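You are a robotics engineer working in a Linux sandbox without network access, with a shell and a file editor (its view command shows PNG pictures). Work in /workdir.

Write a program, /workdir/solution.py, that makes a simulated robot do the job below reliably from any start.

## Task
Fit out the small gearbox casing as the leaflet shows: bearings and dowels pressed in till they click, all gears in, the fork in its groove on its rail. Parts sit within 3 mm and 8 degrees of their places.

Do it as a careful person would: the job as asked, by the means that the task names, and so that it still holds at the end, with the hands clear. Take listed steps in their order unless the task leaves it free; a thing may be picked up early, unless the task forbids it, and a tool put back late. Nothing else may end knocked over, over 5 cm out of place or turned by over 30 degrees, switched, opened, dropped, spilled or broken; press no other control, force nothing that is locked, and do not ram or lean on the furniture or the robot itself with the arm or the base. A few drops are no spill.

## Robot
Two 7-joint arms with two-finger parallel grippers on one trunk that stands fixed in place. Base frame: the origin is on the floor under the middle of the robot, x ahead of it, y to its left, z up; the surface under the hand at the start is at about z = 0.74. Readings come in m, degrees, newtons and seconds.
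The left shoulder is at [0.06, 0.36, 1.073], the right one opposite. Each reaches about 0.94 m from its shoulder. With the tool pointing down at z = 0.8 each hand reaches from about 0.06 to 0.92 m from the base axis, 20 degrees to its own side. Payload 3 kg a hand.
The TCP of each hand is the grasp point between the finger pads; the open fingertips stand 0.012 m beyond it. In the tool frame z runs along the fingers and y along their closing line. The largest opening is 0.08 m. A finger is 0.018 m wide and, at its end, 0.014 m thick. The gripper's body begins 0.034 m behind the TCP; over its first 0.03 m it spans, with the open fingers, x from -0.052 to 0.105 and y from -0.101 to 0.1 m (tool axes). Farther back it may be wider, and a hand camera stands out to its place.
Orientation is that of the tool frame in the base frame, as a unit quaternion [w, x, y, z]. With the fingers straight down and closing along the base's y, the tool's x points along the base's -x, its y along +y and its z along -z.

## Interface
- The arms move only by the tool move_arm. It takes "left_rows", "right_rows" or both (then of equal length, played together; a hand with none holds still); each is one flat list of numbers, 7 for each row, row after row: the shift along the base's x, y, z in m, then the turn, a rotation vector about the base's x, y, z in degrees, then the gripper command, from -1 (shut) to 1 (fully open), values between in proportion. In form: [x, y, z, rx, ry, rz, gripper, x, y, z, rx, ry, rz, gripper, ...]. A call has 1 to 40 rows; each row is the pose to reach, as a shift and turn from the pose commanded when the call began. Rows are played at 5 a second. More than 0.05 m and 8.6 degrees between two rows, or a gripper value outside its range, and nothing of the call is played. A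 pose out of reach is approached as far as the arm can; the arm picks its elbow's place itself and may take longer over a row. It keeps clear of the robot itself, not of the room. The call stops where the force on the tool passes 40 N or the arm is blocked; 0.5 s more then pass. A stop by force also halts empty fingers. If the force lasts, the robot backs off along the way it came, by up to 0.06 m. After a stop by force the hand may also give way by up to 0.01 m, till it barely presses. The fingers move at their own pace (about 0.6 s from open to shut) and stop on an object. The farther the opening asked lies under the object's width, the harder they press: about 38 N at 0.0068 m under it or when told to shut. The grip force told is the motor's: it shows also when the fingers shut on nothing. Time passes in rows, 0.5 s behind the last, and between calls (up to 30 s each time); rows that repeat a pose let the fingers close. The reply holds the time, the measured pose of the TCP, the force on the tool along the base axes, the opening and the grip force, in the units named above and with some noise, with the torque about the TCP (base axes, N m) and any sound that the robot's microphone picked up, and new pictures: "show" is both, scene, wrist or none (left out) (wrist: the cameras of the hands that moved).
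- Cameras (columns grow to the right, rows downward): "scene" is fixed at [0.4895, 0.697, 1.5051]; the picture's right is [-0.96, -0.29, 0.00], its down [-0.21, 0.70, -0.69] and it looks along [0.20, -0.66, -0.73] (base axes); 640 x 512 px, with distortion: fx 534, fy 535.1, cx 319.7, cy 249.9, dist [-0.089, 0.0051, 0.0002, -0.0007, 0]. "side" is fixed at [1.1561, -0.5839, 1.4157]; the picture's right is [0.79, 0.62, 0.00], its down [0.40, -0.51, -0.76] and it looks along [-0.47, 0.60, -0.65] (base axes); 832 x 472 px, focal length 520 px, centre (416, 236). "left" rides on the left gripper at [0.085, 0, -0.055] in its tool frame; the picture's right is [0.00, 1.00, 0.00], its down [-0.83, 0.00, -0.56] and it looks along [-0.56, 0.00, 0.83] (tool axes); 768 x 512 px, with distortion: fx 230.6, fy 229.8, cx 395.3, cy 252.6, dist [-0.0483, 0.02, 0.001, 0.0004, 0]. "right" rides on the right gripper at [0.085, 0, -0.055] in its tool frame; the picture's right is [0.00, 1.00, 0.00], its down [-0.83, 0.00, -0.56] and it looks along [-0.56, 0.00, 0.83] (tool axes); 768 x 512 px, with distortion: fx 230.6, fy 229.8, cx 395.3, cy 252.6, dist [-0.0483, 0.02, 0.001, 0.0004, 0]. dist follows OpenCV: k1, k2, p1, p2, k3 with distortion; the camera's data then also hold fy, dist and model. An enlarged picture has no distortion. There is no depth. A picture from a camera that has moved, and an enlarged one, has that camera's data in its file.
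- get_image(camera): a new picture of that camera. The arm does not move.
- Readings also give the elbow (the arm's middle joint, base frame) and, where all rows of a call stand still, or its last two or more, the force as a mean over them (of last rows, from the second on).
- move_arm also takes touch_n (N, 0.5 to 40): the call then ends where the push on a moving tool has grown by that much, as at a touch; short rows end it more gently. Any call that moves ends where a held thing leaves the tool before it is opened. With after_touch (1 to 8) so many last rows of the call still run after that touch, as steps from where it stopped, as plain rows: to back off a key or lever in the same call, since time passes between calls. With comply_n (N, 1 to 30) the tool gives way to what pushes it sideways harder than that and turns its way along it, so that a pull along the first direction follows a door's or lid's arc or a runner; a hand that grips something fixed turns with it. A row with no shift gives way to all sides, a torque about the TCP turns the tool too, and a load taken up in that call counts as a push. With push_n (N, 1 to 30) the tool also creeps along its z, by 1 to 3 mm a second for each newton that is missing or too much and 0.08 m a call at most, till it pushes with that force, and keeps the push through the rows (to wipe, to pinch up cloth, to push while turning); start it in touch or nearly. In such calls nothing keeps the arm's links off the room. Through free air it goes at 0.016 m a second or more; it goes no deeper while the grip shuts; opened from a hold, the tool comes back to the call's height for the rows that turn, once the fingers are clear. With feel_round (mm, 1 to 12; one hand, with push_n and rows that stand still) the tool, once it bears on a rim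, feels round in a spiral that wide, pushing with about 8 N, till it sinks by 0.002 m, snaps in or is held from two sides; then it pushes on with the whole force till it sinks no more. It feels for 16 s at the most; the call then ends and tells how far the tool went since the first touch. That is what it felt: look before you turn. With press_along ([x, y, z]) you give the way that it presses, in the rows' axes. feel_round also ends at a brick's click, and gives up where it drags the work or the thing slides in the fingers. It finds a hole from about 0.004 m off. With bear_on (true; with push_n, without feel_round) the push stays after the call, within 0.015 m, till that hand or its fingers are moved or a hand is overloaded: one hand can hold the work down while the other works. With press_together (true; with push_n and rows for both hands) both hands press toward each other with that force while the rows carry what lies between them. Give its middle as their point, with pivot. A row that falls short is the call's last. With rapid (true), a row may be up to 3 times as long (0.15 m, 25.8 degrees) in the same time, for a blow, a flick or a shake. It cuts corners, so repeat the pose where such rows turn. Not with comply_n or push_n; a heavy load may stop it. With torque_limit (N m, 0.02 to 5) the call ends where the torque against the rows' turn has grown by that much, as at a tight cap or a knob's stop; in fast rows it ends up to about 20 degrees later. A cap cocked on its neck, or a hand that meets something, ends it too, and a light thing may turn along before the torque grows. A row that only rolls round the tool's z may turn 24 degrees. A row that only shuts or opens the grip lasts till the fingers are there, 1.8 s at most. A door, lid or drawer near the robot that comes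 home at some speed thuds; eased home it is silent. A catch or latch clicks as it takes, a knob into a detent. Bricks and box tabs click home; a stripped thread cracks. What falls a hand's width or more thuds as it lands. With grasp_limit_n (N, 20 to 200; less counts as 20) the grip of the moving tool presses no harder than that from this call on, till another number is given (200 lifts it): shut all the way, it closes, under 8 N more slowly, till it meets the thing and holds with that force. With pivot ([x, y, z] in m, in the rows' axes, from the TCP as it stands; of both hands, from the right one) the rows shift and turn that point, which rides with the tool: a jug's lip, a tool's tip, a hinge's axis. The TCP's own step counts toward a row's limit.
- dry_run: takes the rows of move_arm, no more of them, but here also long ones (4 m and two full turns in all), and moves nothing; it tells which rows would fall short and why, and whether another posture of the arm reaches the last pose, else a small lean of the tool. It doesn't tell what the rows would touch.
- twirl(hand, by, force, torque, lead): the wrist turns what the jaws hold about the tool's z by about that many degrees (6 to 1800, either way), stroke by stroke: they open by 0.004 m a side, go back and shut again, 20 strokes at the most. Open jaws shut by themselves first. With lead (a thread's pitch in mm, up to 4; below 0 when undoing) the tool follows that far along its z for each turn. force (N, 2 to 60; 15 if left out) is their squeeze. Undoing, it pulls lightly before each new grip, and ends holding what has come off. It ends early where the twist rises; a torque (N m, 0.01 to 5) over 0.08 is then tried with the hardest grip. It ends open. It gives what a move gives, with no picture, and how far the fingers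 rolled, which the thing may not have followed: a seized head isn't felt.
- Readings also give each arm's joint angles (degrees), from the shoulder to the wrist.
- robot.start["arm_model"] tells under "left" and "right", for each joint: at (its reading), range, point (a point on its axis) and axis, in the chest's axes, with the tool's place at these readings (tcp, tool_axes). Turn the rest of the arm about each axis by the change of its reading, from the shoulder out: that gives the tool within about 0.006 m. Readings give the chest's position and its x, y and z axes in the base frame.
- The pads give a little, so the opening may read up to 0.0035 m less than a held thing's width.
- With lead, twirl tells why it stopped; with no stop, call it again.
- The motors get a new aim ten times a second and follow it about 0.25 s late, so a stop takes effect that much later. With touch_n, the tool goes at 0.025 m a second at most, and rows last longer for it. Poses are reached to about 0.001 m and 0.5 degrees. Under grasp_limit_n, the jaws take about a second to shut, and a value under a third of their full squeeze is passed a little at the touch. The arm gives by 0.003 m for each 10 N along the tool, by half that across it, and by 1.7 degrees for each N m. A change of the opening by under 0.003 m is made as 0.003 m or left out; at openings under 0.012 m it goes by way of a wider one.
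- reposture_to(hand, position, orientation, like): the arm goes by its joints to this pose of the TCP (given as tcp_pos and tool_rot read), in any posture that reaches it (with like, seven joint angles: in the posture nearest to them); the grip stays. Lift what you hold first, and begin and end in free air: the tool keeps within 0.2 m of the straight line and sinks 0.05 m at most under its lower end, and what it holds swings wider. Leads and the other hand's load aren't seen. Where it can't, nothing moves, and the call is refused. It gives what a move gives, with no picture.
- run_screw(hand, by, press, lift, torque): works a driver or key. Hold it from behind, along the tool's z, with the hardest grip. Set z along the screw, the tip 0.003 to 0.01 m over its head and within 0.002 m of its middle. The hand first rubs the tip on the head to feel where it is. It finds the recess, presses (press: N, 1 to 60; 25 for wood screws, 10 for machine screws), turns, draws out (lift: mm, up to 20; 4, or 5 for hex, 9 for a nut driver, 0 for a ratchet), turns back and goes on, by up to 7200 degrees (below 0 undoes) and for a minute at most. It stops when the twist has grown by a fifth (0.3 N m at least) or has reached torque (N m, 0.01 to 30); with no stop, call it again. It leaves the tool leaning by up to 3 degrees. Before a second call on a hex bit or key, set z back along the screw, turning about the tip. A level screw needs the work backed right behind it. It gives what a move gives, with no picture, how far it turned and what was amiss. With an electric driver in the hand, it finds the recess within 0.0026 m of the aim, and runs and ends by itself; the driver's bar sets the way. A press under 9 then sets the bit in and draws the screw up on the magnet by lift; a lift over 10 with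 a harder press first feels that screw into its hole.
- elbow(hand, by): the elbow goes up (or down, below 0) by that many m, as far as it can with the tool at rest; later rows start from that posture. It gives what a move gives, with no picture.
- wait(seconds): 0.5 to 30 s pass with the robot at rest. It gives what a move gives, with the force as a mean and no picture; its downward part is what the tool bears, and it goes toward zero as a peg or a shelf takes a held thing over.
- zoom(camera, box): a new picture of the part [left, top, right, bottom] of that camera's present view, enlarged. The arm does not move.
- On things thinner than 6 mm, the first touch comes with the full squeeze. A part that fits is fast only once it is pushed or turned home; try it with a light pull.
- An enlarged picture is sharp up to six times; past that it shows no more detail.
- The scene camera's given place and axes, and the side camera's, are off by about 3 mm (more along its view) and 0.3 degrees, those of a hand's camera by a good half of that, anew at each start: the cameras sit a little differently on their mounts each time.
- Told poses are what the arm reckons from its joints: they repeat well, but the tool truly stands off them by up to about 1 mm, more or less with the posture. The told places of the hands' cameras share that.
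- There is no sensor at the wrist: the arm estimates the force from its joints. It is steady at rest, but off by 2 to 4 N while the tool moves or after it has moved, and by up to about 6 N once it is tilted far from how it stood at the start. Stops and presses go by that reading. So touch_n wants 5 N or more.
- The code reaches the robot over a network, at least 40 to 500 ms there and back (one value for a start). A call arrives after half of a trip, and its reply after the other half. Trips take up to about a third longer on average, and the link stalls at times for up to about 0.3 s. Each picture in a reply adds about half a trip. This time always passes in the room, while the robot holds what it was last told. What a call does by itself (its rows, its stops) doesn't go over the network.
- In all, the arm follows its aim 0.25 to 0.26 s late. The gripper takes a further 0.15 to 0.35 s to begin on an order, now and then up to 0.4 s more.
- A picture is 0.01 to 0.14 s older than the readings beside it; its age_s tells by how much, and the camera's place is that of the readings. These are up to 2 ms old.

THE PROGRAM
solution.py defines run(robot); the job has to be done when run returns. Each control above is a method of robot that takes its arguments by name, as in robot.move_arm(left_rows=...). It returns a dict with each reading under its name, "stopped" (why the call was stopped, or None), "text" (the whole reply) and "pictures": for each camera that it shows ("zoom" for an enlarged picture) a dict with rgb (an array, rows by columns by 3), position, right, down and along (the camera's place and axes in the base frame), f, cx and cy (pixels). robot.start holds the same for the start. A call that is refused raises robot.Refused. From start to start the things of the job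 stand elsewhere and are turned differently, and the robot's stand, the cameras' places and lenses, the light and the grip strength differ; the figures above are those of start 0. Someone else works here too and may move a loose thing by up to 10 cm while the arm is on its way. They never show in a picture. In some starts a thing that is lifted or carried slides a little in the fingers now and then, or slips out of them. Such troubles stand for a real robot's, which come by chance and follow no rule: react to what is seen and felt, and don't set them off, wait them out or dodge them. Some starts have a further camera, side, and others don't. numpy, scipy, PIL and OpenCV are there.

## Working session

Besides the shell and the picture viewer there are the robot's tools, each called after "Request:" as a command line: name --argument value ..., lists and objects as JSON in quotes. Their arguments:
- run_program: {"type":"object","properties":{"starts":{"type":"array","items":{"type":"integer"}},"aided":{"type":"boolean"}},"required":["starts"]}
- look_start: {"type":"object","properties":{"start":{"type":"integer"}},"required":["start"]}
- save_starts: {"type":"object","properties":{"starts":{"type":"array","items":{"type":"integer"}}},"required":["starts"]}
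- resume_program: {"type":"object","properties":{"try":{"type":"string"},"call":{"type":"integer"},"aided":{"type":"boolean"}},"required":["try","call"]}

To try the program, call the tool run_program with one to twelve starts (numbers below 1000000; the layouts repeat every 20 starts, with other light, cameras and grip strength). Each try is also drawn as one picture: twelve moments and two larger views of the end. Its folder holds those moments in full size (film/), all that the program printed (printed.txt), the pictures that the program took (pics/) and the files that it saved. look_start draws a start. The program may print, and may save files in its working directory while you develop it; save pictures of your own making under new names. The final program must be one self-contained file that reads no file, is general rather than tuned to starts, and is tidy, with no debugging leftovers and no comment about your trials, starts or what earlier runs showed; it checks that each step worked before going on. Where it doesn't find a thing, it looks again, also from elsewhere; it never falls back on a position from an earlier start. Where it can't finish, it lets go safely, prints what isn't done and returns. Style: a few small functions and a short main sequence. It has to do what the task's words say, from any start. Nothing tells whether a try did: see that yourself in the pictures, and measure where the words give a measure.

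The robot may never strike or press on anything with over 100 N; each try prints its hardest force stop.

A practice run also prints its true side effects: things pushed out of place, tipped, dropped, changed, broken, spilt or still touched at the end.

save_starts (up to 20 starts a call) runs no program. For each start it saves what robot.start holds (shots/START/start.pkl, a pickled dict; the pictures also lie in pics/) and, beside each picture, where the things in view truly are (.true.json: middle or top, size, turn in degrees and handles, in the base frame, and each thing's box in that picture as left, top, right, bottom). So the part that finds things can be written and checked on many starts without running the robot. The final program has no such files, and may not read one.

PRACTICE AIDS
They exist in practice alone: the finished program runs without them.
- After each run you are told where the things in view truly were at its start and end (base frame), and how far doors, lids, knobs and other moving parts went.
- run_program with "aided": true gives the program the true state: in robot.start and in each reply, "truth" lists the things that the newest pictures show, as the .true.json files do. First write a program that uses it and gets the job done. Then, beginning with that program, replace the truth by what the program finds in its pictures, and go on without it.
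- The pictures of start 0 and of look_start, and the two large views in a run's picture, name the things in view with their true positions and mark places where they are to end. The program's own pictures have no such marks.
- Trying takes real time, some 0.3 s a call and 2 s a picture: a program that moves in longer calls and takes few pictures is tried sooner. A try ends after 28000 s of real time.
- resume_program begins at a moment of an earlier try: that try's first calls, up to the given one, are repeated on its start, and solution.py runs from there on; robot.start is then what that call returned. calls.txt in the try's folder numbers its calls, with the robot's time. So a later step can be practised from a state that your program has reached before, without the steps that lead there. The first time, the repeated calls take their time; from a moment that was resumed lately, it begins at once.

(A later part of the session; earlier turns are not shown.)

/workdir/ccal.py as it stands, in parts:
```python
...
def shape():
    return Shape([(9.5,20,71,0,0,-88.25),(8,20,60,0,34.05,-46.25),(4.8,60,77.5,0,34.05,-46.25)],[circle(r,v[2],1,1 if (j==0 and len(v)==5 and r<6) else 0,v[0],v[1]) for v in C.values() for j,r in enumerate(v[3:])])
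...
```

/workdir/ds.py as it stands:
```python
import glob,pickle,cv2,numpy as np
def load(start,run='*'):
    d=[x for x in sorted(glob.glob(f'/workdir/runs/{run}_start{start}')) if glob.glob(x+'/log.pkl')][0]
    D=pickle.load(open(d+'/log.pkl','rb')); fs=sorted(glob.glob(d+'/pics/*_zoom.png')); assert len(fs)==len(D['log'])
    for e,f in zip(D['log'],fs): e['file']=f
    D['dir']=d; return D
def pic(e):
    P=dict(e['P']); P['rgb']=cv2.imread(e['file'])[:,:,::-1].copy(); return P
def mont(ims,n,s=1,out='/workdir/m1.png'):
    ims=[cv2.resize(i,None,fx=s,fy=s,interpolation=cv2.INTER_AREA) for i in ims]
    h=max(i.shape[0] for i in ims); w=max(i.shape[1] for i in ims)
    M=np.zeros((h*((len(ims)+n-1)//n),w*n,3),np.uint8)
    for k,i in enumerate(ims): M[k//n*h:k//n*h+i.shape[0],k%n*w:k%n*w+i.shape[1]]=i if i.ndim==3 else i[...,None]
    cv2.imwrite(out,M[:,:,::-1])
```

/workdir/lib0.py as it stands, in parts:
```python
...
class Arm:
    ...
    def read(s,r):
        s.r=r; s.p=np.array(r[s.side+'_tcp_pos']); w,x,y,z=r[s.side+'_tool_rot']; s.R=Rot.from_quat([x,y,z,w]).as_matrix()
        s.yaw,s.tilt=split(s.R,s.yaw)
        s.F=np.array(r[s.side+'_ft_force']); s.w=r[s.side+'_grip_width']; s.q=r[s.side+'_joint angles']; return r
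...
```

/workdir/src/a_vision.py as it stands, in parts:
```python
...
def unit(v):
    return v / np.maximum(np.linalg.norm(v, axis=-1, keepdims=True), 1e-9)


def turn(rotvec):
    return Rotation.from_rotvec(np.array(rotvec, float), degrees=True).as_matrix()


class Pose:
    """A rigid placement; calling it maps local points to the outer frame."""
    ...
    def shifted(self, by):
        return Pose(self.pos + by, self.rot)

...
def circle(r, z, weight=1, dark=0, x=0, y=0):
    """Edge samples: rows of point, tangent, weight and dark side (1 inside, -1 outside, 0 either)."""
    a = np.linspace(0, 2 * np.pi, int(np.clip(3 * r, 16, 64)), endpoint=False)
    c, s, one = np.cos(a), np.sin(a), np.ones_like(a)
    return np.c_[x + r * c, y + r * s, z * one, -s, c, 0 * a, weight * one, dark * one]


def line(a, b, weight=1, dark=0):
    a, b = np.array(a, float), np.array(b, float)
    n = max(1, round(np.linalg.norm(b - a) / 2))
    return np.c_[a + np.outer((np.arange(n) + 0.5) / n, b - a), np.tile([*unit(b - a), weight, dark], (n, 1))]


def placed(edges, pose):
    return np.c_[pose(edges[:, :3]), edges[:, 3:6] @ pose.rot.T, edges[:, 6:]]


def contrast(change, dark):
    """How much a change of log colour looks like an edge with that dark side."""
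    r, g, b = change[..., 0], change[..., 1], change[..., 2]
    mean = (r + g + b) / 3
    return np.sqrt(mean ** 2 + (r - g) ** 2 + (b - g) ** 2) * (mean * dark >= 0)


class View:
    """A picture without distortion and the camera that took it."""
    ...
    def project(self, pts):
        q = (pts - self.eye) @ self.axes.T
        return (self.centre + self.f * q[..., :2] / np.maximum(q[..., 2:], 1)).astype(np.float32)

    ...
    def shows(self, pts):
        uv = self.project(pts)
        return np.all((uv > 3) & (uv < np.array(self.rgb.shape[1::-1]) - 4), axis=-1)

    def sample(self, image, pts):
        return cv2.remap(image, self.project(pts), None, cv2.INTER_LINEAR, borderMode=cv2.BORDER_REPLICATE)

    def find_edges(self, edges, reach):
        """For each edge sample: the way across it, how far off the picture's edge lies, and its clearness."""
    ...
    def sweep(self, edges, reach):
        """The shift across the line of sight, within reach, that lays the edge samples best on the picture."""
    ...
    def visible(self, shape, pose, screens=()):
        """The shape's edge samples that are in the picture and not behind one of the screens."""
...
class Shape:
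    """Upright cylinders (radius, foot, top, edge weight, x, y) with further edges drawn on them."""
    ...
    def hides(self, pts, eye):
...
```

```bash
cd /workdir; cat > src/b_models.py <<'EOF'


class Fork(Shape):
    """The selector fork: a hub, and a two-pronged plate that points along x."""

    HALF = [(8.5, 6.2), (23.5, 11), (34.5, 20), (50, 20), (50, 15.5), (46.5, 13.3), (37, 13.3), (28.5, 6), (28.5, 0)]
    UNDER, OVER = 12.6, 17.6

    def __init__(self):
        plate = [(r, self.UNDER, self.OVER, 0, x, k * y) for r, x, y in
                 ((6, 14, 0), (7.5, 21, 0), (3, 29, 11), (3, 35, 15.5), (3, 41, 16.6), (3, 47, 17)) for k in (1, -1)]
        corners = self.HALF + [(x, -y) for x, y in self.HALF[-2::-1]]
        self.rim = np.vstack([line((*a, 0), (*b, 0)) for a, b in zip(corners, corners[1:])])
        super().__init__([(10.2, 0.8, 27.2, 1)] + plate,
                         [circle(6.3, 28), circle(5.3, 27, dark=1), placed(self.rim, Pose(self.OVER * UP))])

    def outline(self, eye):
        facing = (np.cross(UP, self.rim[:, 3:6]) * (eye - self.rim[:, :3])).sum(1) > 0
        under = placed(self.rim[facing], Pose(self.UNDER * UP))
        return np.vstack([super().outline(eye), under[~self.hides(under[:, :3], eye)]])


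SHAPES = {
    'red bearing': Shape([(20, 0.5, 11.5, 0.6)], [circle(16.5, 11.7), circle(12, 11.7), circle(8.5, 11.5)]),
    'small bearing': Shape([(16, 0.5, 9.5, 0.6)], [circle(13, 9.7, dark=1), circle(9, 9.7, dark=-1), circle(6, 9.5)]),
    'magnet': Shape([(11, 0.5, 9.5, 1)], [circle(4, 9.5)], dark=1),
    'reverse gear': Shape([(15.5, 0, 12, 0.3)], [circle(12.5, 12), circle(7.5, 12), circle(5.2, 12)]),
    'wheel': Shape([(8.1, 0, 19, 1), (11.5, 19, 22.5, 1), (38.5, 23.5, 38.5, 0.4), (13, 39, 48, 1), (9, 48, 71, 0.7)]),
    'layshaft': Shape([(5.6, 0, 19, 1), (7.5, 19, 22, 0), (13, 22.5, 39, 0.4), (28.5, 41.5, 54.5, 0.4), (7, 55, 74, 1)], [circle(6, 75)]),
    'drive shaft': Shape([(5.6, 0, 19, 1), (8.5, 19, 39, 1), (17, 39, 53.5, 0.4), (9, 53.5, 59, 0), (17.8, 59, 63, 1),
                          (12.5, 63, 72, 0.5), (17.8, 72, 76, 1), (7.3, 76, 101, 0.7)]),
    'fork': Fork(),
    'rail': Shape([(4.8, 1, 89, 1)], [circle(3.8, 90)]),
    'dowel': Shape([(4.9, 1, 21, 1)], dark=1),
}
EOF
cat > dev.py <<'EOF'
import sys,pickle,glob; sys.path.insert(0,'/workdir')
exec(''.join(open(f).read() for f in sorted(glob.glob('/workdir/src/[a-d]_*.py'))))
import ds
F={k:v+[-.5,.1,-.2] for k,v in pickle.load(open('/workdir/fix.pkl','rb')).items()}; F[13,'left']=np.array([.36,-1.13,-2.07])
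S=(0,4,9,15,1,5,7,8,11,13,16,17,18)
NAME={'ring magnet':'magnet','final drive wheel':'wheel','two-gear layshaft':'layshaft','reverse gear':'reverse gear','grooved drive shaft':'drive shaft','bronze selector fork':'fork','selector rail':'rail','red-sealed bearing':'red bearing','small sealed bearing':'small bearing','locating dowel':'dowel'}
def truepose(t):
    k=NAME[t['name']]; c=np.array(t['centre'])*1000; h=t['size'][2]*1000
    if k=='fork': R=turn([0,0,t['yaw']+180])@turn([0,t['tilt'],0]); return Pose(c-R@[20,0,14],R)
    R=turn([0,0,t['yaw']])@turn([t['tilt'],0,0]); return Pose(c-R@[0,0,h/2],R)
def draw(v,E,im=None,col=(0,255,0)):
    im=v.rgb.copy() if im is None else im
    for u in v.project(E[:,:3]): cv2.circle(im,tuple((u*16).astype(int).tolist()),20,col,-1,cv2.LINE_AA,4)
    return im
def instances(kind):
    for s in S:
        L=ds.load(s)['log']
        for i,e in enumerate(L):
            if e['tag']=='wide' and NAME[e['t']['name']]==kind and not(s==17 and kind=='wheel'): yield s,e['t'],[View(ds.pic(x),F[s,x['side']]) for x in L[i:i+3]]
EOF
cat > tomo.py <<'EOF'
from dev import *
ims=[]
for kind in sys.argv[1:]:
    sh=SHAPES[kind]; R=sh.solids[:,0].max()+3; res=0.1 if sh.height<30 else 0.125
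    z0=-2 if sh.height<30 else sh.height-52 if kind!='rail' else 70
    z,r=np.mgrid[sh.height+3:z0:-res,0:R:res]; acc=np.zeros(r.shape); cnt=acc+1e-3; Q=[];DZ=[]
    for s,t,V in list(instances(kind))[:14]:
        if t['tilt']!=(90 if kind=='dowel' else 0): continue
        p=p0=truepose(t); p=p.shifted(V[1].sweep(V[1].visible(sh,p),3)); p,q=fit(V,sh,p,[2,2,2,.3,.3,2]); Q.append(round(q,2)); DZ.append((p.pos-p0.pos)[2])
        for v in V:
            bl=cv2.GaussianBlur(v.log,(0,0),0.8); gx=cv2.Sobel(bl,-1,1,0,scale=.25); gy=cv2.Sobel(bl,-1,0,1,scale=.25); eye=p.inv()(v.eye)
            for a in np.arange(0,6.28,.26)+np.random.rand()*.26:
                ok=~sh.hides(np.stack([(r[::5,::5]+.7)*np.cos(a),(r[::5,::5]+.7)*np.sin(a),z[::5,::5]+.7],-1).reshape(-1,3),eye).reshape(r[::5,::5].shape); ok=np.kron(ok,np.ones((5,5)))[:r.shape[0],:r.shape[1]]
                P=p(np.stack([r*np.cos(a),r*np.sin(a),z],-1)); c=p([5*np.cos(a),5*np.sin(a),sh.height]); d=unit(v.project(c+p.rot@[-np.sin(a),np.cos(a),0])-v.project(c))
                e=contrast(v.sample(gx*d[1]-gy*d[0],P),0); acc+=ok*e/(e+.25); cnt+=ok
    im=acc/(cnt+30); im=cv2.applyColorMap(np.clip(im/.55*255,0,255).astype(np.uint8),cv2.COLORMAP_INFERNO)[:,:,::-1].copy(); k=2 if sh.height<30 else 1.6; im=cv2.resize(im,None,fx=k,fy=k)
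    pk=(acc/(cnt+30)).astype(np.float32); pk=cv2.GaussianBlur(pk,(0,0),1); m=(pk==cv2.dilate(pk,np.ones((9,9))))&(pk>.2)
    print(kind,'q',Q,'dz %.2f'%np.mean(DZ),[(round(float(a),2),round(float(b),2),round(float(c),2)) for c,a,b in sorted(zip(pk[m],r[m],z[m]))[::-1][:12]])
    for rr,a,b,*_ in sh.solids: cv2.rectangle(im,(0,int((z[0,0]-b)/res*k)),(int(rr/res*k),int((z[0,0]-a)/res*k)),(0,255,0),1)
    ims.append(im)
H=max(i.shape[0] for i in ims); cv2.imwrite('m1.png',np.hstack([np.pad(i,((0,H-i.shape[0]),(0,6),(0,0))) for i in ims])[:,:,::-1])
EOF
time python3 tomo.py 'red bearing' 'small bearing' magnet 'reverse gear' dowel; cp m1.png m2.png; python3 tomo.py wheel layshaft 'drive shaft' rail
```

```text
red bearing q [0.5, 0.52, 0.5, 0.48, 0.57, 0.48, 0.59, 0.42, 0.43, 0.44, 0.54, 0.56, 0.53] dz -0.67 [(12.0, 11.8, 0.65), (16.5, 11.5, 0.62), (8.5, 11.7, 0.47), (20.0, 11.5, 0.34), (19.2, 12.6, 0.31), (17.8, 14.5, 0.28), (0.0, 13.9, 0.27), (19.7, 9.9, 0.25), (20.1, 1.6, 0.23), (19.2, -0.7, 0.21)]
small bearing q [0.47, 0.46, 0.5, 0.5, 0.51, 0.46, 0.45, 0.43, 0.51, 0.5, 0.53, 0.5, 0.53, 0.51] dz -0.64 [(9.0, 9.8, 0.61), (13.0, 9.6, 0.58), (6.0, 9.7, 0.47), (13.7, 10.7, 0.39), (6.5, 10.7, 0.38), (16.0, 9.5, 0.33), (15.2, 10.6, 0.31), (7.4, 12.5, 0.31), (14.2, 12.2, 0.3), (0.0, 10.3, 0.26), (15.2, -0.7, 0.23), (16.1, 1.5, 0.23)]
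magnet q [0.39, 0.42, 0.36, 0.33, 0.43, 0.38, 0.49, 0.32, 0.38, 0.38, 0.41, 0.37, 0.37] dz -0.15 [(10.9, 0.7, 0.42), (11.0, 9.3, 0.42), (4.4, 9.4, 0.41), (10.3, 10.5, 0.34), (5.2, 10.3, 0.33), (11.3, 6.4, 0.3), (3.0, 8.9, 0.24)]
reverse gear q [0.26, 0.27, 0.27, 0.27, 0.3, 0.31, 0.29, 0.26, 0.26, 0.28, 0.25, 0.27, 0.29] dz 0.94 [(13.0, 11.5, 0.47), (7.9, 11.5, 0.47), (5.3, 11.5, 0.42), (5.7, 15.0, 0.25), (7.3, 15.0, 0.24), (6.6, 13.8, 0.23), (18.0, 9.1, 0.22), (17.9, 6.4, 0.21), (17.3, -0.7, 0.21), (16.9, -1.9, 0.21), (18.2, 5.4, 0.21), (16.9, 11.5, 0.2)]
dowel q [0.34, 0.35, 0.43, 0.36, 0.41, 0.42, 0.33, 0.38, 0.46, 0.46, 0.45, 0.48, 0.4, 0.48] dz -0.16 [(3.8, -0.1, 0.36), (3.9, 22.0, 0.36), (4.9, 0.9, 0.32), (4.9, 21.1, 0.32), (0.1, 22.3, 0.27), (1.0, 21.4, 0.26), (0.0, 22.9, 0.25)]
wheel q [0.4, 0.37, 0.36, 0.36, 0.41] dz -0.54 [(13.0, 47.62, 0.37), (12.5, 49.12, 0.31), (9.12, 56.5, 0.3), (13.0, 39.12, 0.3), (8.12, 72.62, 0.29), (8.88, 71.38, 0.28), (38.88, 38.5, 0.26), (39.88, 36.62, 0.26), (40.0, 36.0, 0.26), (9.12, 68.75, 0.26), (40.38, 31.25, 0.25), (40.12, 27.0, 0.25)]
layshaft q [0.28, 0.35, 0.33, 0.3, 0.31, 0.3, 0.33, 0.32, 0.38, 0.32] dz 0.86 [(7.0, 74.0, 0.41), (29.88, 49.75, 0.28), (6.12, 75.38, 0.27), (30.12, 48.75, 0.27), (30.12, 45.0, 0.26), (29.0, 51.88, 0.25), (7.12, 53.62, 0.23)]
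drive shaft q [0.31, 0.31, 0.38, 0.34, 0.33, 0.34, 0.33, 0.33, 0.39, 0.38, 0.36] dz -0.59 [(17.88, 60.25, 0.44), (16.38, 56.25, 0.42), (17.12, 57.5, 0.41), (16.62, 69.38, 0.4), (16.75, 62.62, 0.4), (15.75, 54.5, 0.4), (15.25, 66.38, 0.4), (15.88, 67.62, 0.4), (14.62, 65.12, 0.39), (15.12, 53.25, 0.39), (18.0, 65.75, 0.38), (14.0, 63.88, 0.38)]
rail q [0.27, 0.29, 0.26, 0.27, 0.3, 0.32, 0.3, 0.28, 0.28, 0.27, 0.3, 0.33, 0.33] dz 0.36 [(5.0, 88.75, 0.35), (3.88, 90.25, 0.28)]
real	0m25.580s
user	0m24.373s
sys	0m1.194s
```

View /workdir/m2.png

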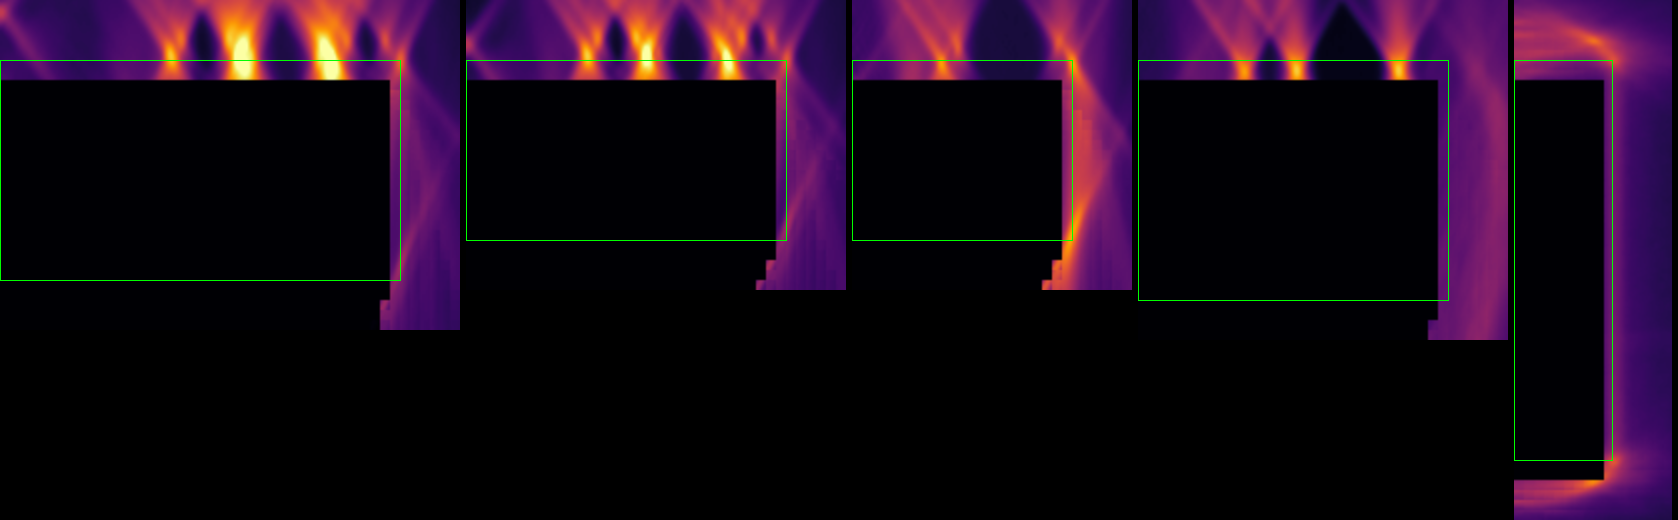

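View /workdir/m1.png

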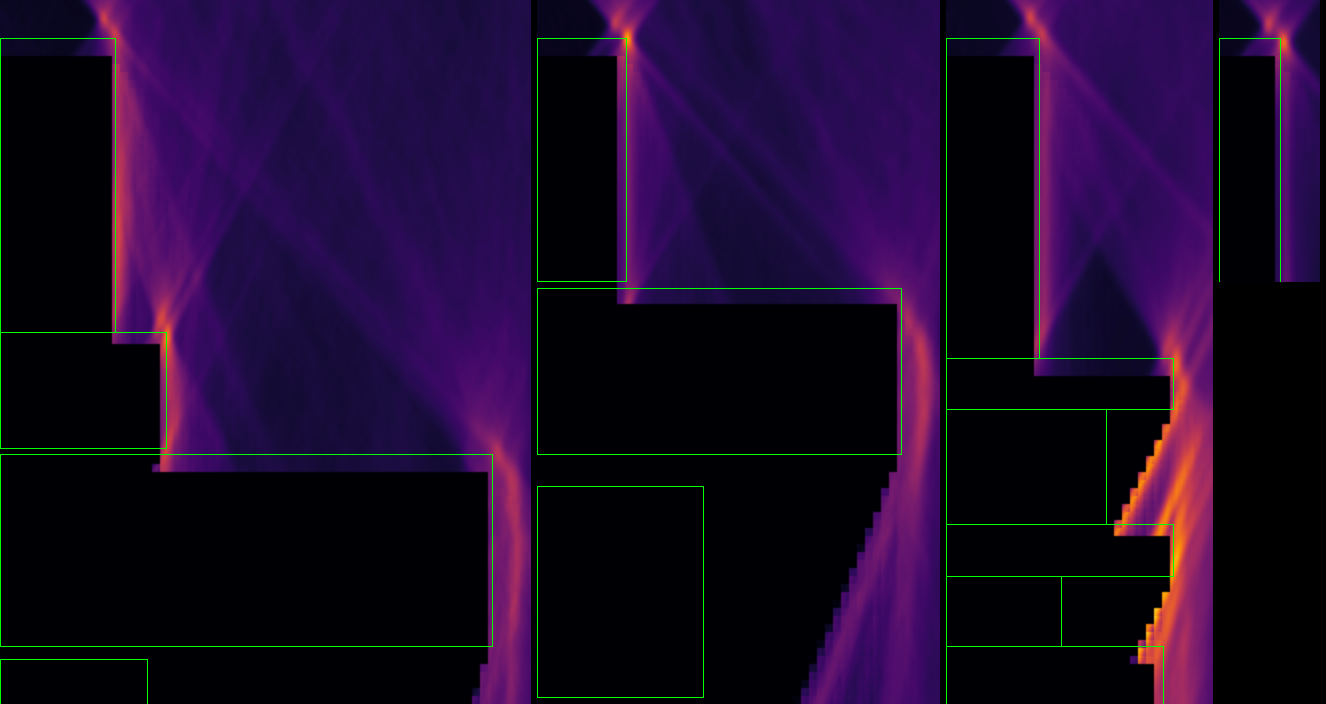

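```bash
cd /workdir; python3 - <<'EOF'
s=open('src/b_models.py').read()
s=s[:s.index('SHAPES')]+'''SHAPES = {
    'red bearing': Shape([(20, 0.9, 11.1, 0.6)], [circle(16.5, 11.1), circle(12, 11.2), circle(8.5, 11.2), circle(19.2, 12, 0.6)]),
    'small bearing': Shape([(16, 0.9, 9.1, 0.6)], [circle(13, 9.1, dark=1), circle(9, 9.2, dark=-1), circle(6, 9.2), circle(15.2, 10, 0.6)]),
    'magnet': Shape([(11, 0.7, 9.3, 1)], [circle(4.4, 9.3)], dark=1),
    'reverse gear': Shape([(17, 0, 12, 0.3)], [circle(13, 12), circle(7.9, 12), circle(5.3, 12)]),
    'wheel': Shape([(8.1, 0, 19, 1), (11.5, 19, 22.5, 1), (39.2, 23, 38, 0.4), (13, 38.5, 47.2, 1), (9.1, 48, 70, 0.7)], [circle(8.1, 71.3, 0.7)]),
    'layshaft': Shape([(5.6, 0, 19, 1), (7.5, 19, 22, 0), (13, 22.5, 39, 0.4), (29.2, 41.5, 53.5, 0.4), (7, 54, 74, 1)], [circle(6.1, 75)]),
    'drive shaft': Shape([(5.6, 0, 19, 1), (8.5, 19, 39, 1), (17, 39, 53.5, 0.4), (9, 53.5, 59, 0), (17.9, 59, 63, 1),
                          (12.5, 63, 72, 0.5), (17.9, 72, 75.5, 1), (7.5, 76, 100, 0.7)], [circle(6.6, 101, 0.7)]),
    'fork': Fork(),
    'rail': Shape([(5, 1, 89, 1)], [circle(3.9, 90)]),
    'dowel': Shape([(4.95, 1, 21, 1)], [circle(3.9, 0), circle(3.9, 22)], dark=1),
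}
'''
open('src/b_models.py','w').write(s)
EOF
cat > pcal.py <<'EOF'
from dev import *
for kind in sys.argv[1:]:
    sh=SHAPES[kind]; rows=[];DZ=[];Q=[];D=[]
    for s,t,V in list(instances(kind))[:14]:
        if t['tilt']!=(90 if kind=='dowel' else 0) and kind!='fork': continue
        p=p0=truepose(t); p=p.shifted(V[1].sweep(V[1].visible(sh,p),3)); p,q=fit(V,sh,p,[2,2,2,.3,.3,2] if kind!='fork' else [3]*6); Q.append(q); DZ.append((p.pos-p0.pos)@(p0.rot if kind=='fork' else np.eye(3)))
        for v in V[1:]:
            p1,_=fit([v],sh,p,[2,2,2,1,1,2],reaches=(.7,.4,.3)); D.append(np.r_[(p1(np.array([0,0,sh.height]))-p([0,0,sh.height]))@v.tool.rot,(p1.pos-p.pos)@v.tool.rot])
        for v in V:
            E=v.visible(sh,p); L=p.inv()(E[:,:3]); N,o,cl=v.find_edges(E,.5); N=N@p.rot; r=np.hypot(*L[:,:2].T); vert=np.abs(E[:,3:6]@p.axis)>.9
            rows.append(np.c_[r.round(2),np.where(vert,-1,L[:,2].round(2)),(N[:,:2]*L[:,:2]).sum(1)/r,N[:,2],o,cl])
    rows=np.vstack(rows); print(kind,'q %.2f %.2f'%(min(Q),np.mean(Q)),'d',np.mean(DZ,0).round(2),np.std(DZ,0).round(2),'single view top/foot',np.mean(D,0).round(2),np.std(D,0).round(2))
    for key in np.unique(rows[:,:2],axis=0):
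        a=rows[(rows[:,:2]==key).all(1)]; x=np.zeros(2)
        if len(a)<60 or kind=='fork' and key[0]>10.3: continue
        for k in (.5,.4,.3,.2,.2,.2): w=a[:,5]/(1+((a[:,4]-a[:,2:4]@x)/k)**2); x=np.linalg.solve(a[:,2:4].T*w@a[:,2:4]+np.eye(2),a[:,2:4].T*w@a[:,4])
        print('   ',key,'->',(key+x).round(2),'%.2f'%w.mean(),end=';')
    print()
EOF
python3 pcal.py 'red bearing' 'small bearing' magnet 'reverse gear' dowel  wheel layshaft 'drive shaft' rail fork
```

```text
red bearing q 0.42 0.51 d [ 0.01  0.35 -0.18] [0.64 0.53 0.38] single view top/foot [-0.09  0.02  0.02 -0.08  0.02  0.02] [0.22 0.16 0.28 0.22 0.16 0.28]
    [ 8.5 11.2] -> [ 8.5  11.23] 0.52;    [12.  11.2] -> [11.98 11.24] 0.64;    [16.5 11.1] -> [16.49 11.07] 0.64;    [19.2 12. ] -> [19.23 12.04] 0.45;    [20. -1.] -> [19.96 -1.  ] 0.40;    [20.   0.9] -> [19.97  0.76] 0.36;    [20.  11.1] -> [19.94 10.99] 0.43;
small bearing q 0.44 0.50 d [ 0.01  0.33 -0.13] [0.56 0.55 0.5 ] single view top/foot [-0.02  0.06 -0.04 -0.    0.06 -0.04] [0.18 0.09 0.25 0.19 0.09 0.25]
    [6.  9.2] -> [6.01 9.23] 0.55;    [9.  9.2] -> [8.98 9.26] 0.65;    [13.   9.1] -> [13.    9.03] 0.61;    [15.2 10. ] -> [15.23 10.08] 0.48;    [16. -1.] -> [15.94 -1.  ] 0.38;    [16.   0.9] -> [15.94  0.65] 0.37;    [16.   9.1] -> [15.93  8.98] 0.43;
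magnet q 0.37 0.49 d [ 0.05  0.19 -0.06] [0.66 0.73 0.48] single view top/foot [-0.29  0.04  0.46 -0.32  0.04  0.46] [0.18 0.14 0.27 0.19 0.14 0.27]
    [4.4 9.3] -> [4.43 9.26] 0.56;    [11. -1.] -> [10.95 -1.  ] 0.51;    [11.   0.7] -> [10.96  0.81] 0.58;    [11.   9.3] -> [10.99  9.25] 0.55;
reverse gear q 0.44 0.53 d [-0.18  0.27  0.15] [0.48 0.66 0.45] single view top/foot [ 0.09  0.04 -0.17  0.1   0.03 -0.17] [0.2  0.14 0.26 0.19 0.14 0.26]
    [ 5.3 12. ] -> [ 5.3  11.96] 0.61;    [ 7.9 12. ] -> [ 7.91 12.02] 0.64;    [13. 12.] -> [13.03 12.02] 0.65;    [17. -1.] -> [17.05 -1.  ] 0.24;    [17.  0.] -> [17.12 -0.08] 0.26;    [17. 12.] -> [16.94 11.93] 0.26;
dowel q 0.31 0.42 d [ 0.02  0.28 -0.33] [0.59 0.69 0.45] single view top/foot [-0.    0.07 -0.09 -0.    0.08 -0.1 ] [0.25 0.16 0.28 0.24 0.17 0.26]
    [3.9 0. ] -> [ 3.92 -0.01] 0.53;    [ 3.9 22. ] -> [ 3.91 22.01] 0.53;    [ 4.95 -1.  ] -> [ 4.82 -1.  ] 0.53;    [4.95 1.  ] -> [4.96 0.92] 0.42;    [ 4.95 21.  ] -> [ 4.93 21.09] 0.41;
wheel q 0.35 0.38 d [-0.53 -0.07  0.2 ] [0.67 0.83 0.38] single view top/foot [-0.55  0.08  0.33  0.41 -0.01  0.32] [0.21 0.1  0.35 0.25 0.21 0.36]
    [ 8.1 71.3] -> [ 8.16 71.7 ] 0.37;    [ 9.1 -1. ] -> [ 9.04 -1.  ] 0.51;    [ 9.1 48. ] -> [ 8.79 48.25] 0.26;    [ 9.1 70. ] -> [ 9.02 70.25] 0.29;    [13. -1.] -> [12.92 -1.  ] 0.48;    [13.  38.5] -> [12.94 38.32] 0.41;    [13.  47.2] -> [12.97 46.93] 0.48;    [39.2 -1. ] -> [39.55 -1.  ] 0.19;    [39.2 23. ] -> [39.38 23.48] 0.23;    [39.2 38. ] -> [39.08 37.65] 0.22;
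layshaft q 0.30 0.33 d [-0.23 -0.27  0.84] [0.65 0.71 0.26] single view top/foot [-0.07  0.09 -0.02  1.05 -0.14 -0.04] [0.18 0.06 0.23 0.26 0.17 0.23]
    [ 6.1 75. ] -> [ 6.15 75.33] 0.33;    [ 7. -1.] -> [ 6.91 -1.  ] 0.38;    [ 7. 54.] -> [ 7.02 53.41] 0.30;    [ 7. 74.] -> [ 7.02 74.  ] 0.51;    [29.2 -1. ] -> [29.5 -1. ] 0.20;    [29.2 41.5] -> [29.47 42.11] 0.23;    [29.2 53.5] -> [29.06 52.69] 0.19;
drive shaft q 0.30 0.35 d [-0.31 -0.51 -0.11] [0.65 0.89 0.43] single view top/foot [ 0.19  0.09 -0.27 -0.    0.14 -0.27] [0.52 0.18 0.67 0.49 0.27 0.67]
    [5.6 0. ] -> [ 5.5 -0. ] 0.09;    [  6.6 101. ] -> [  6.64 101.92] 0.30;    [ 7.5 -1. ] -> [ 7.46 -1.  ] 0.40;    [ 7.5 76. ] -> [ 7.2  76.82] 0.26;    [  7.5 100. ] -> [  7.49 100.57] 0.28;    [17. -1.] -> [16.8 -1. ] 0.20;    [17. 39.] -> [16.95 39.13] 0.19;    [17.  53.5] -> [16.95 53.92] 0.33;    [17.9 -1. ] -> [17.97 -1.  ] 0.47;    [17.9 59. ] -> [17.9  59.55] 0.46;    [17.9 63. ] -> [18.1  62.84] 0.35;    [17.9 72. ] -> [17.99 71.91] 0.42;    [17.9 75.5] -> [17.92 75.08] 0.39;
rail q 0.33 0.38 d [-0.01 -0.27  0.26] [0.84 0.95 0.33] single view top/foot [-0.18  0.03  0.2   0.05 -0.01  0.2 ] [0.33 0.05 0.3  0.34 0.08 0.3 ]
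    [ 3.9 90. ] -> [ 3.87 90.27] 0.35;    [ 5. -1.] -> [ 5. -1.] 0.41;    [5. 1.] -> [4.95 0.95] 0.06;    [ 5. 89.] -> [ 5.   88.77] 0.45;
fork q 0.30 0.35 d [ 0.38 -0.2  -0.65] [0.64 0.71 0.52] single view top/foot [ 0.13 -0.02 -0.2   0.21  0.01 -0.21] [0.25 0.14 0.49 0.33 0.2  0.49]
    [ 6.3 28. ] -> [ 6.2  28.12] 0.47;    [10.2 -1. ] -> [10.28 -1.  ] 0.37;    [10.2  0.8] -> [10.36  0.86] 0.41;    [10.2 27.2] -> [10.39 27.07] 0.43;
```

```bash
cd /workdir; python3 - <<'EOF'
s=open('src/b_models.py').read()
s=s[:s.index('SHAPES')].replace('(10.2, 0.8, 27.2, 1)','(10.35, 0.85, 27.1, 1)').replace('circle(6.3, 28)','circle(6.2, 28.1)')+'''SHAPES = {
    'red bearing': Shape([(19.96, 0.8, 11, 0.6)], [circle(16.5, 11.1), circle(12, 11.25), circle(8.5, 11.25), circle(19.2, 12, 0.6)]),
    'small bearing': Shape([(15.95, 0.7, 9, 0.6)], [circle(13, 9.05, dark=1), circle(9, 9.25, dark=-1), circle(6, 9.25), circle(15.2, 10.05, 0.6)]),
    'magnet': Shape([(10.93, 0.8, 9.25, 1)], [circle(4.4, 9.25)], dark=1),
    'reverse gear': Shape([(17, 0, 12, 0.3)], [circle(13, 12), circle(7.9, 12), circle(5.3, 12)]),
    'wheel': Shape([(8.1, 0, 19, 1), (11.5, 19, 22.5, 1), (39.3, 23.8, 37.9, 0.3), (12.95, 38.6, 47.2, 1), (9.03, 48.5, 70.5, 0.7)], [circle(8.15, 72, 0.7)]),
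    'layshaft': Shape([(5.6, 0, 19, 1), (7.5, 19, 22, 0), (13, 22.5, 39, 0.4), (29.3, 42.5, 53.1, 0.3), (6.97, 53.8, 74.4, 1)], [circle(6.15, 75.7)]),
    'drive shaft': Shape([(5.6, 0, 19, 1), (8.5, 19, 39, 1), (16.9, 39, 53.9, 0.3), (9, 54, 59, 0), (17.95, 59.5, 62.9, 1),
                          (12.5, 63, 72, 0.5), (17.95, 71.9, 75.1, 1), (7.47, 76.5, 100.5, 0.7)], [circle(6.65, 101.8, 0.7)]),
    'fork': Fork(),
    'rail': Shape([(5, 1, 88.9, 1)], [circle(3.9, 90.4)]),
    'dowel': Shape([(4.9, 0.95, 21.05, 1)], [circle(3.9, 0), circle(3.9, 22)], dark=1),
}
'''
open('src/b_models.py','w').write(s)
EOF
cat > t1.py <<'EOF'
from dev import *
ims=[]
for s,i in ((9,1),(9,4),(7,0),(13,4),(4,5),(18,1)):
    e=[e for e in ds.load(s)['log'] if e['tag']=='survey'][i]; v=View(ds.pic(e),F[s,e['side']])
    L=cv2.GaussianBlur(np.log(v.rgb.astype(np.float32)+3),(0,0),1.5); warm=L[...,0]-L[...,2]; red=L[...,0]-L[...,1]; 
    w0=np.percentile(warm,60); r0=np.median(red)
    print(s,w0,r0)
    ims.append(np.hstack([v.rgb,(np.clip(np.stack([(red-r0)/.8,(warm-w0)/.8,(w0-warm)/.45],-1),0,1)*255).astype(np.uint8)]))
ds.mont(ims,2,.6)
EOF
python3 t1.py
```

```text
9 0.36212635 0.15510511
9 0.30344772 0.09566212
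7 0.2911954 0.11768198
13 0.2337656 0.08384919
4 0.32118893 0.12789536
18 0.25922394 0.07292986
```

View /workdir/m1.png

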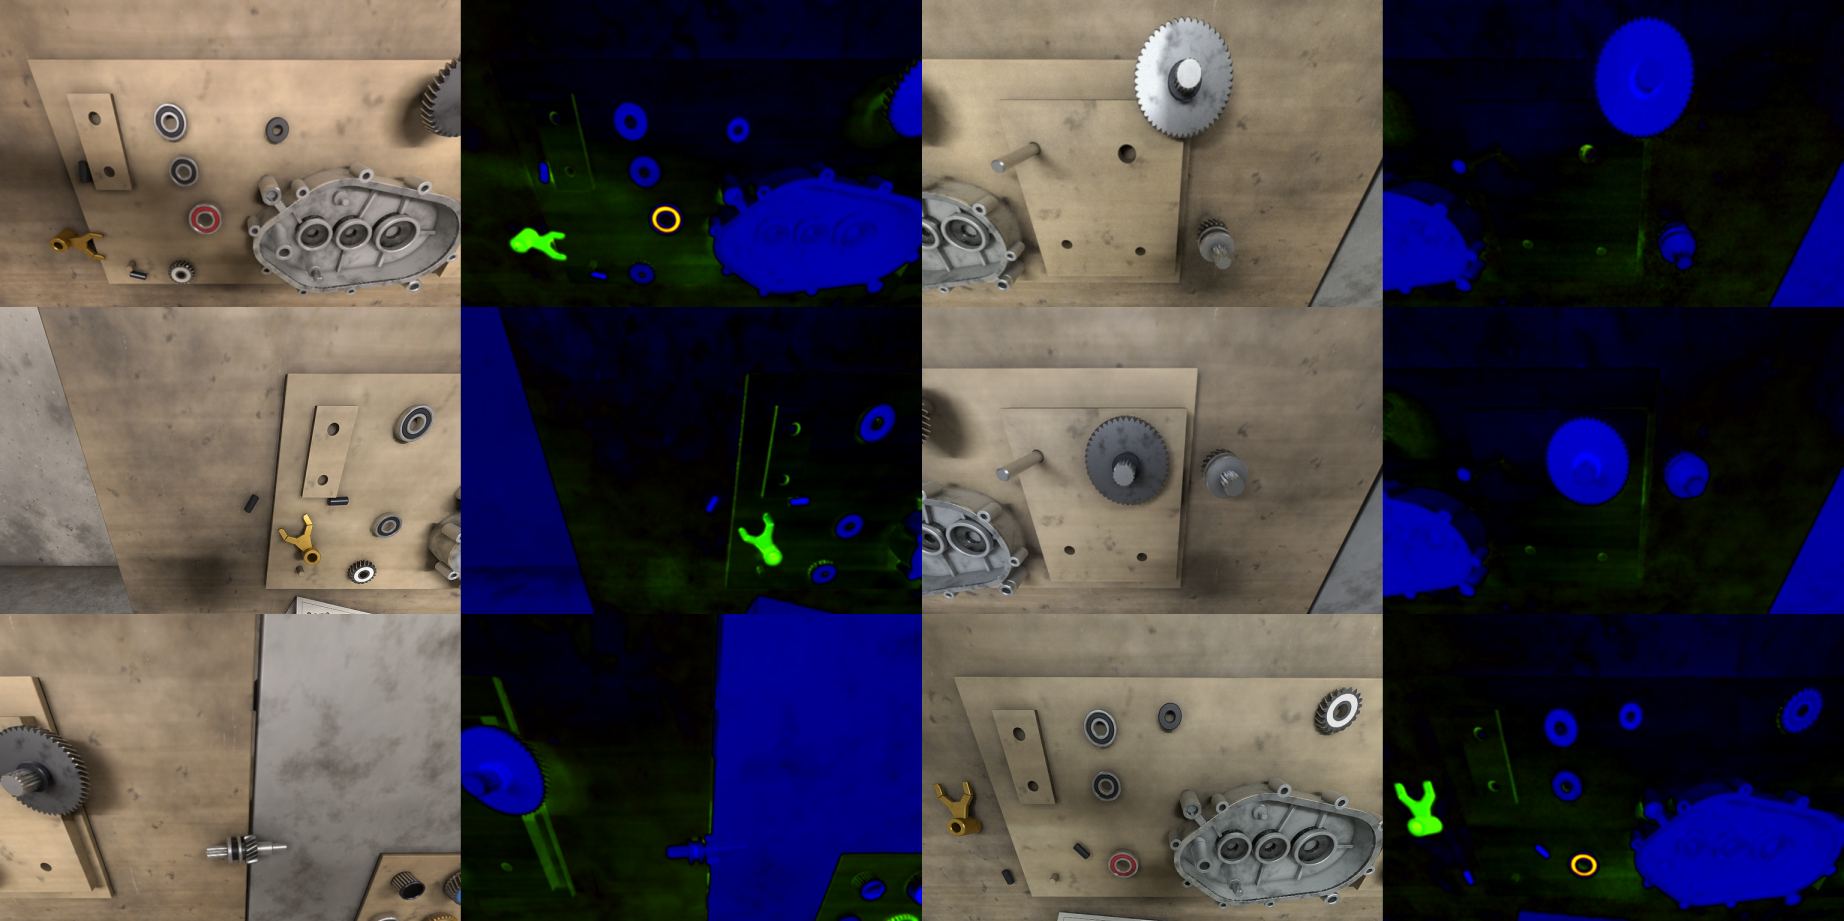

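```bash
cd /workdir; cat > t2.py <<'EOF'
from dev import *
D=ds.load(9); ims=[]; SV=[e for e in D['log'] if e['tag']=='survey']; D2=ds.load(13); SV2=[e for e in D2['log'] if e['tag']=='survey']
for s,DD,e,z,(x0,x1,y0,y1),r in ((13,D2,SV2[4],773,(-180,110,110,330),.4),(9,D,SV[0],759,(-170,110,-335,-235),.4),(9,D,SV[1],759,(-170,110,-335,-235),.4)):
    v=View(ds.pic(e),F[s,e['side']]); g=np.mgrid[x0:x1:r,y0:y1:r]; P=np.stack([g[0]+DD['B'][0]*1000+35,g[1]+DD['B'][1]*1000+5,0*g[0]+z],-1); im=v.sample(v.rgb,P).copy(); o=im.copy()
    for k in range(-340,340,20):
        cv2.line(o,(int((k-y0)/r),0),(int((k-y0)/r),999),(0,255,255),1); cv2.line(o,(0,int((k-x0)/r)),(999,int((k-x0)/r)),(0,255,255),1)
    im=cv2.addWeighted(im,.7,o,.3,0)
    for k in range(-340,340,20): cv2.putText(im,str(k),(int((k-y0)/r),12),0,.4,(255,255,0)); cv2.putText(im,str(k),(0,int((k-x0)/r)),0,.4,(255,255,0))
    ims.append(im)
cv2.imwrite('m1.png',np.hstack([i[:700] for i in ims])[:,:,::-1])
# peg, holes by triangulation-like fits
for name,sh,at,kind in (('peg',Shape([(4.5,0,12,1)]),(55,-280,12),'dowel'),('wheelhole',Shape([(1,-2,-1,0)],[circle(9,0,dark=1)]),(-90,250,33),'rail'),('drivehole',Shape([(1,-2,-1,0)],[circle(6.5,0,dark=1)]),(25,260,33),'drive shaft'),('layhole',Shape([(1,-2,-1,0)],[circle(6.5,0,dark=1)]),(15,170,33),'drive shaft'),('dowelhole',Shape([(1,-2,-1,0)],[circle(6,0,dark=1)]),(-70,-275,19),'dowel')):
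    V=[View(ds.pic(e),F[9,e['side']]) for e in D['log'] if e['tag'] in('near','wide')]; O=np.r_[D['B']*1000+[35,5],740]; p=Pose(O+at); V=[v for v in V if v.shows(p.pos)]
    best=[]
    for h in ((8,10,12,14,16,18) if name=='peg' else (5.5,6,6.5,7,8.5,9,9.5)):
        sh=Shape([(4.5,0,h,1)]) if name=='peg' else Shape([(1,-2,-1,0)],[circle(h,0,dark=1)])
        q,s=fit(V,sh,p,[2,2,1,.1,.1,.1],reaches=(2,1.2,.7,.4)); best.append((round(s,2),h,(q.pos-O).round(1).tolist()))
    print(name,len(V),max(best))
EOF
python3 t2.py; python3 -c "
import json
for i in (4,9,11,18):
  for c in ('scene','left','right','side'):
    T=[t for t in json.load(open(f'/workdir/shots/{i}/pics/000_{c}.true.json'))['things'] if 'leaf' in t['name']]
    if T: print(T[0]); break"
```

```text
peg 8 (0.41, 14, [55.6, -279.2, 12.7])
wheelhole 6 (0.48, 9, [-90.5, 248.8, 32.8])
drivehole 5 (0.41, 6.5, [24.8, 258.6, 32.4])
layhole 2 (0.66, 6.5, [14.4, 168.7, 32.6])
dowelhole 6 (0.55, 5.5, [-69.6, -274.3, 20.0])
{'name': 'gearbox leaflet', 'centre': [0.832, -0.094, 0.873], 'size': [0.42, 0.193, 0.265], 'yaw': -96.0, 'tilt': 0, 'foot_top_z': [0.74, 1.005], 'box': [398, 118, 615, 334]}
{'name': 'gearbox leaflet', 'centre': [0.804, 0.03, 0.873], 'size': [0.42, 0.193, 0.265], 'yaw': -89.0, 'tilt': 0, 'foot_top_z': [0.74, 1.005], 'box': [149, 47, 364, 254]}
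{'name': 'gearbox leaflet', 'centre': [0.962, 0.06, 0.873], 'size': [0.42, 0.193, 0.265], 'yaw': -101.0, 'tilt': 0, 'foot_top_z': [0.74, 1.005], 'box': [-17, 237, 239, 522]}
{'name': 'gearbox leaflet', 'centre': [0.929, -0.022, 0.873], 'size': [0.42, 0.193, 0.265], 'yaw': -97.0, 'tilt': 0, 'foot_top_z': [0.74, 1.005], 'box': [-17, 283, 294, 523]}
```

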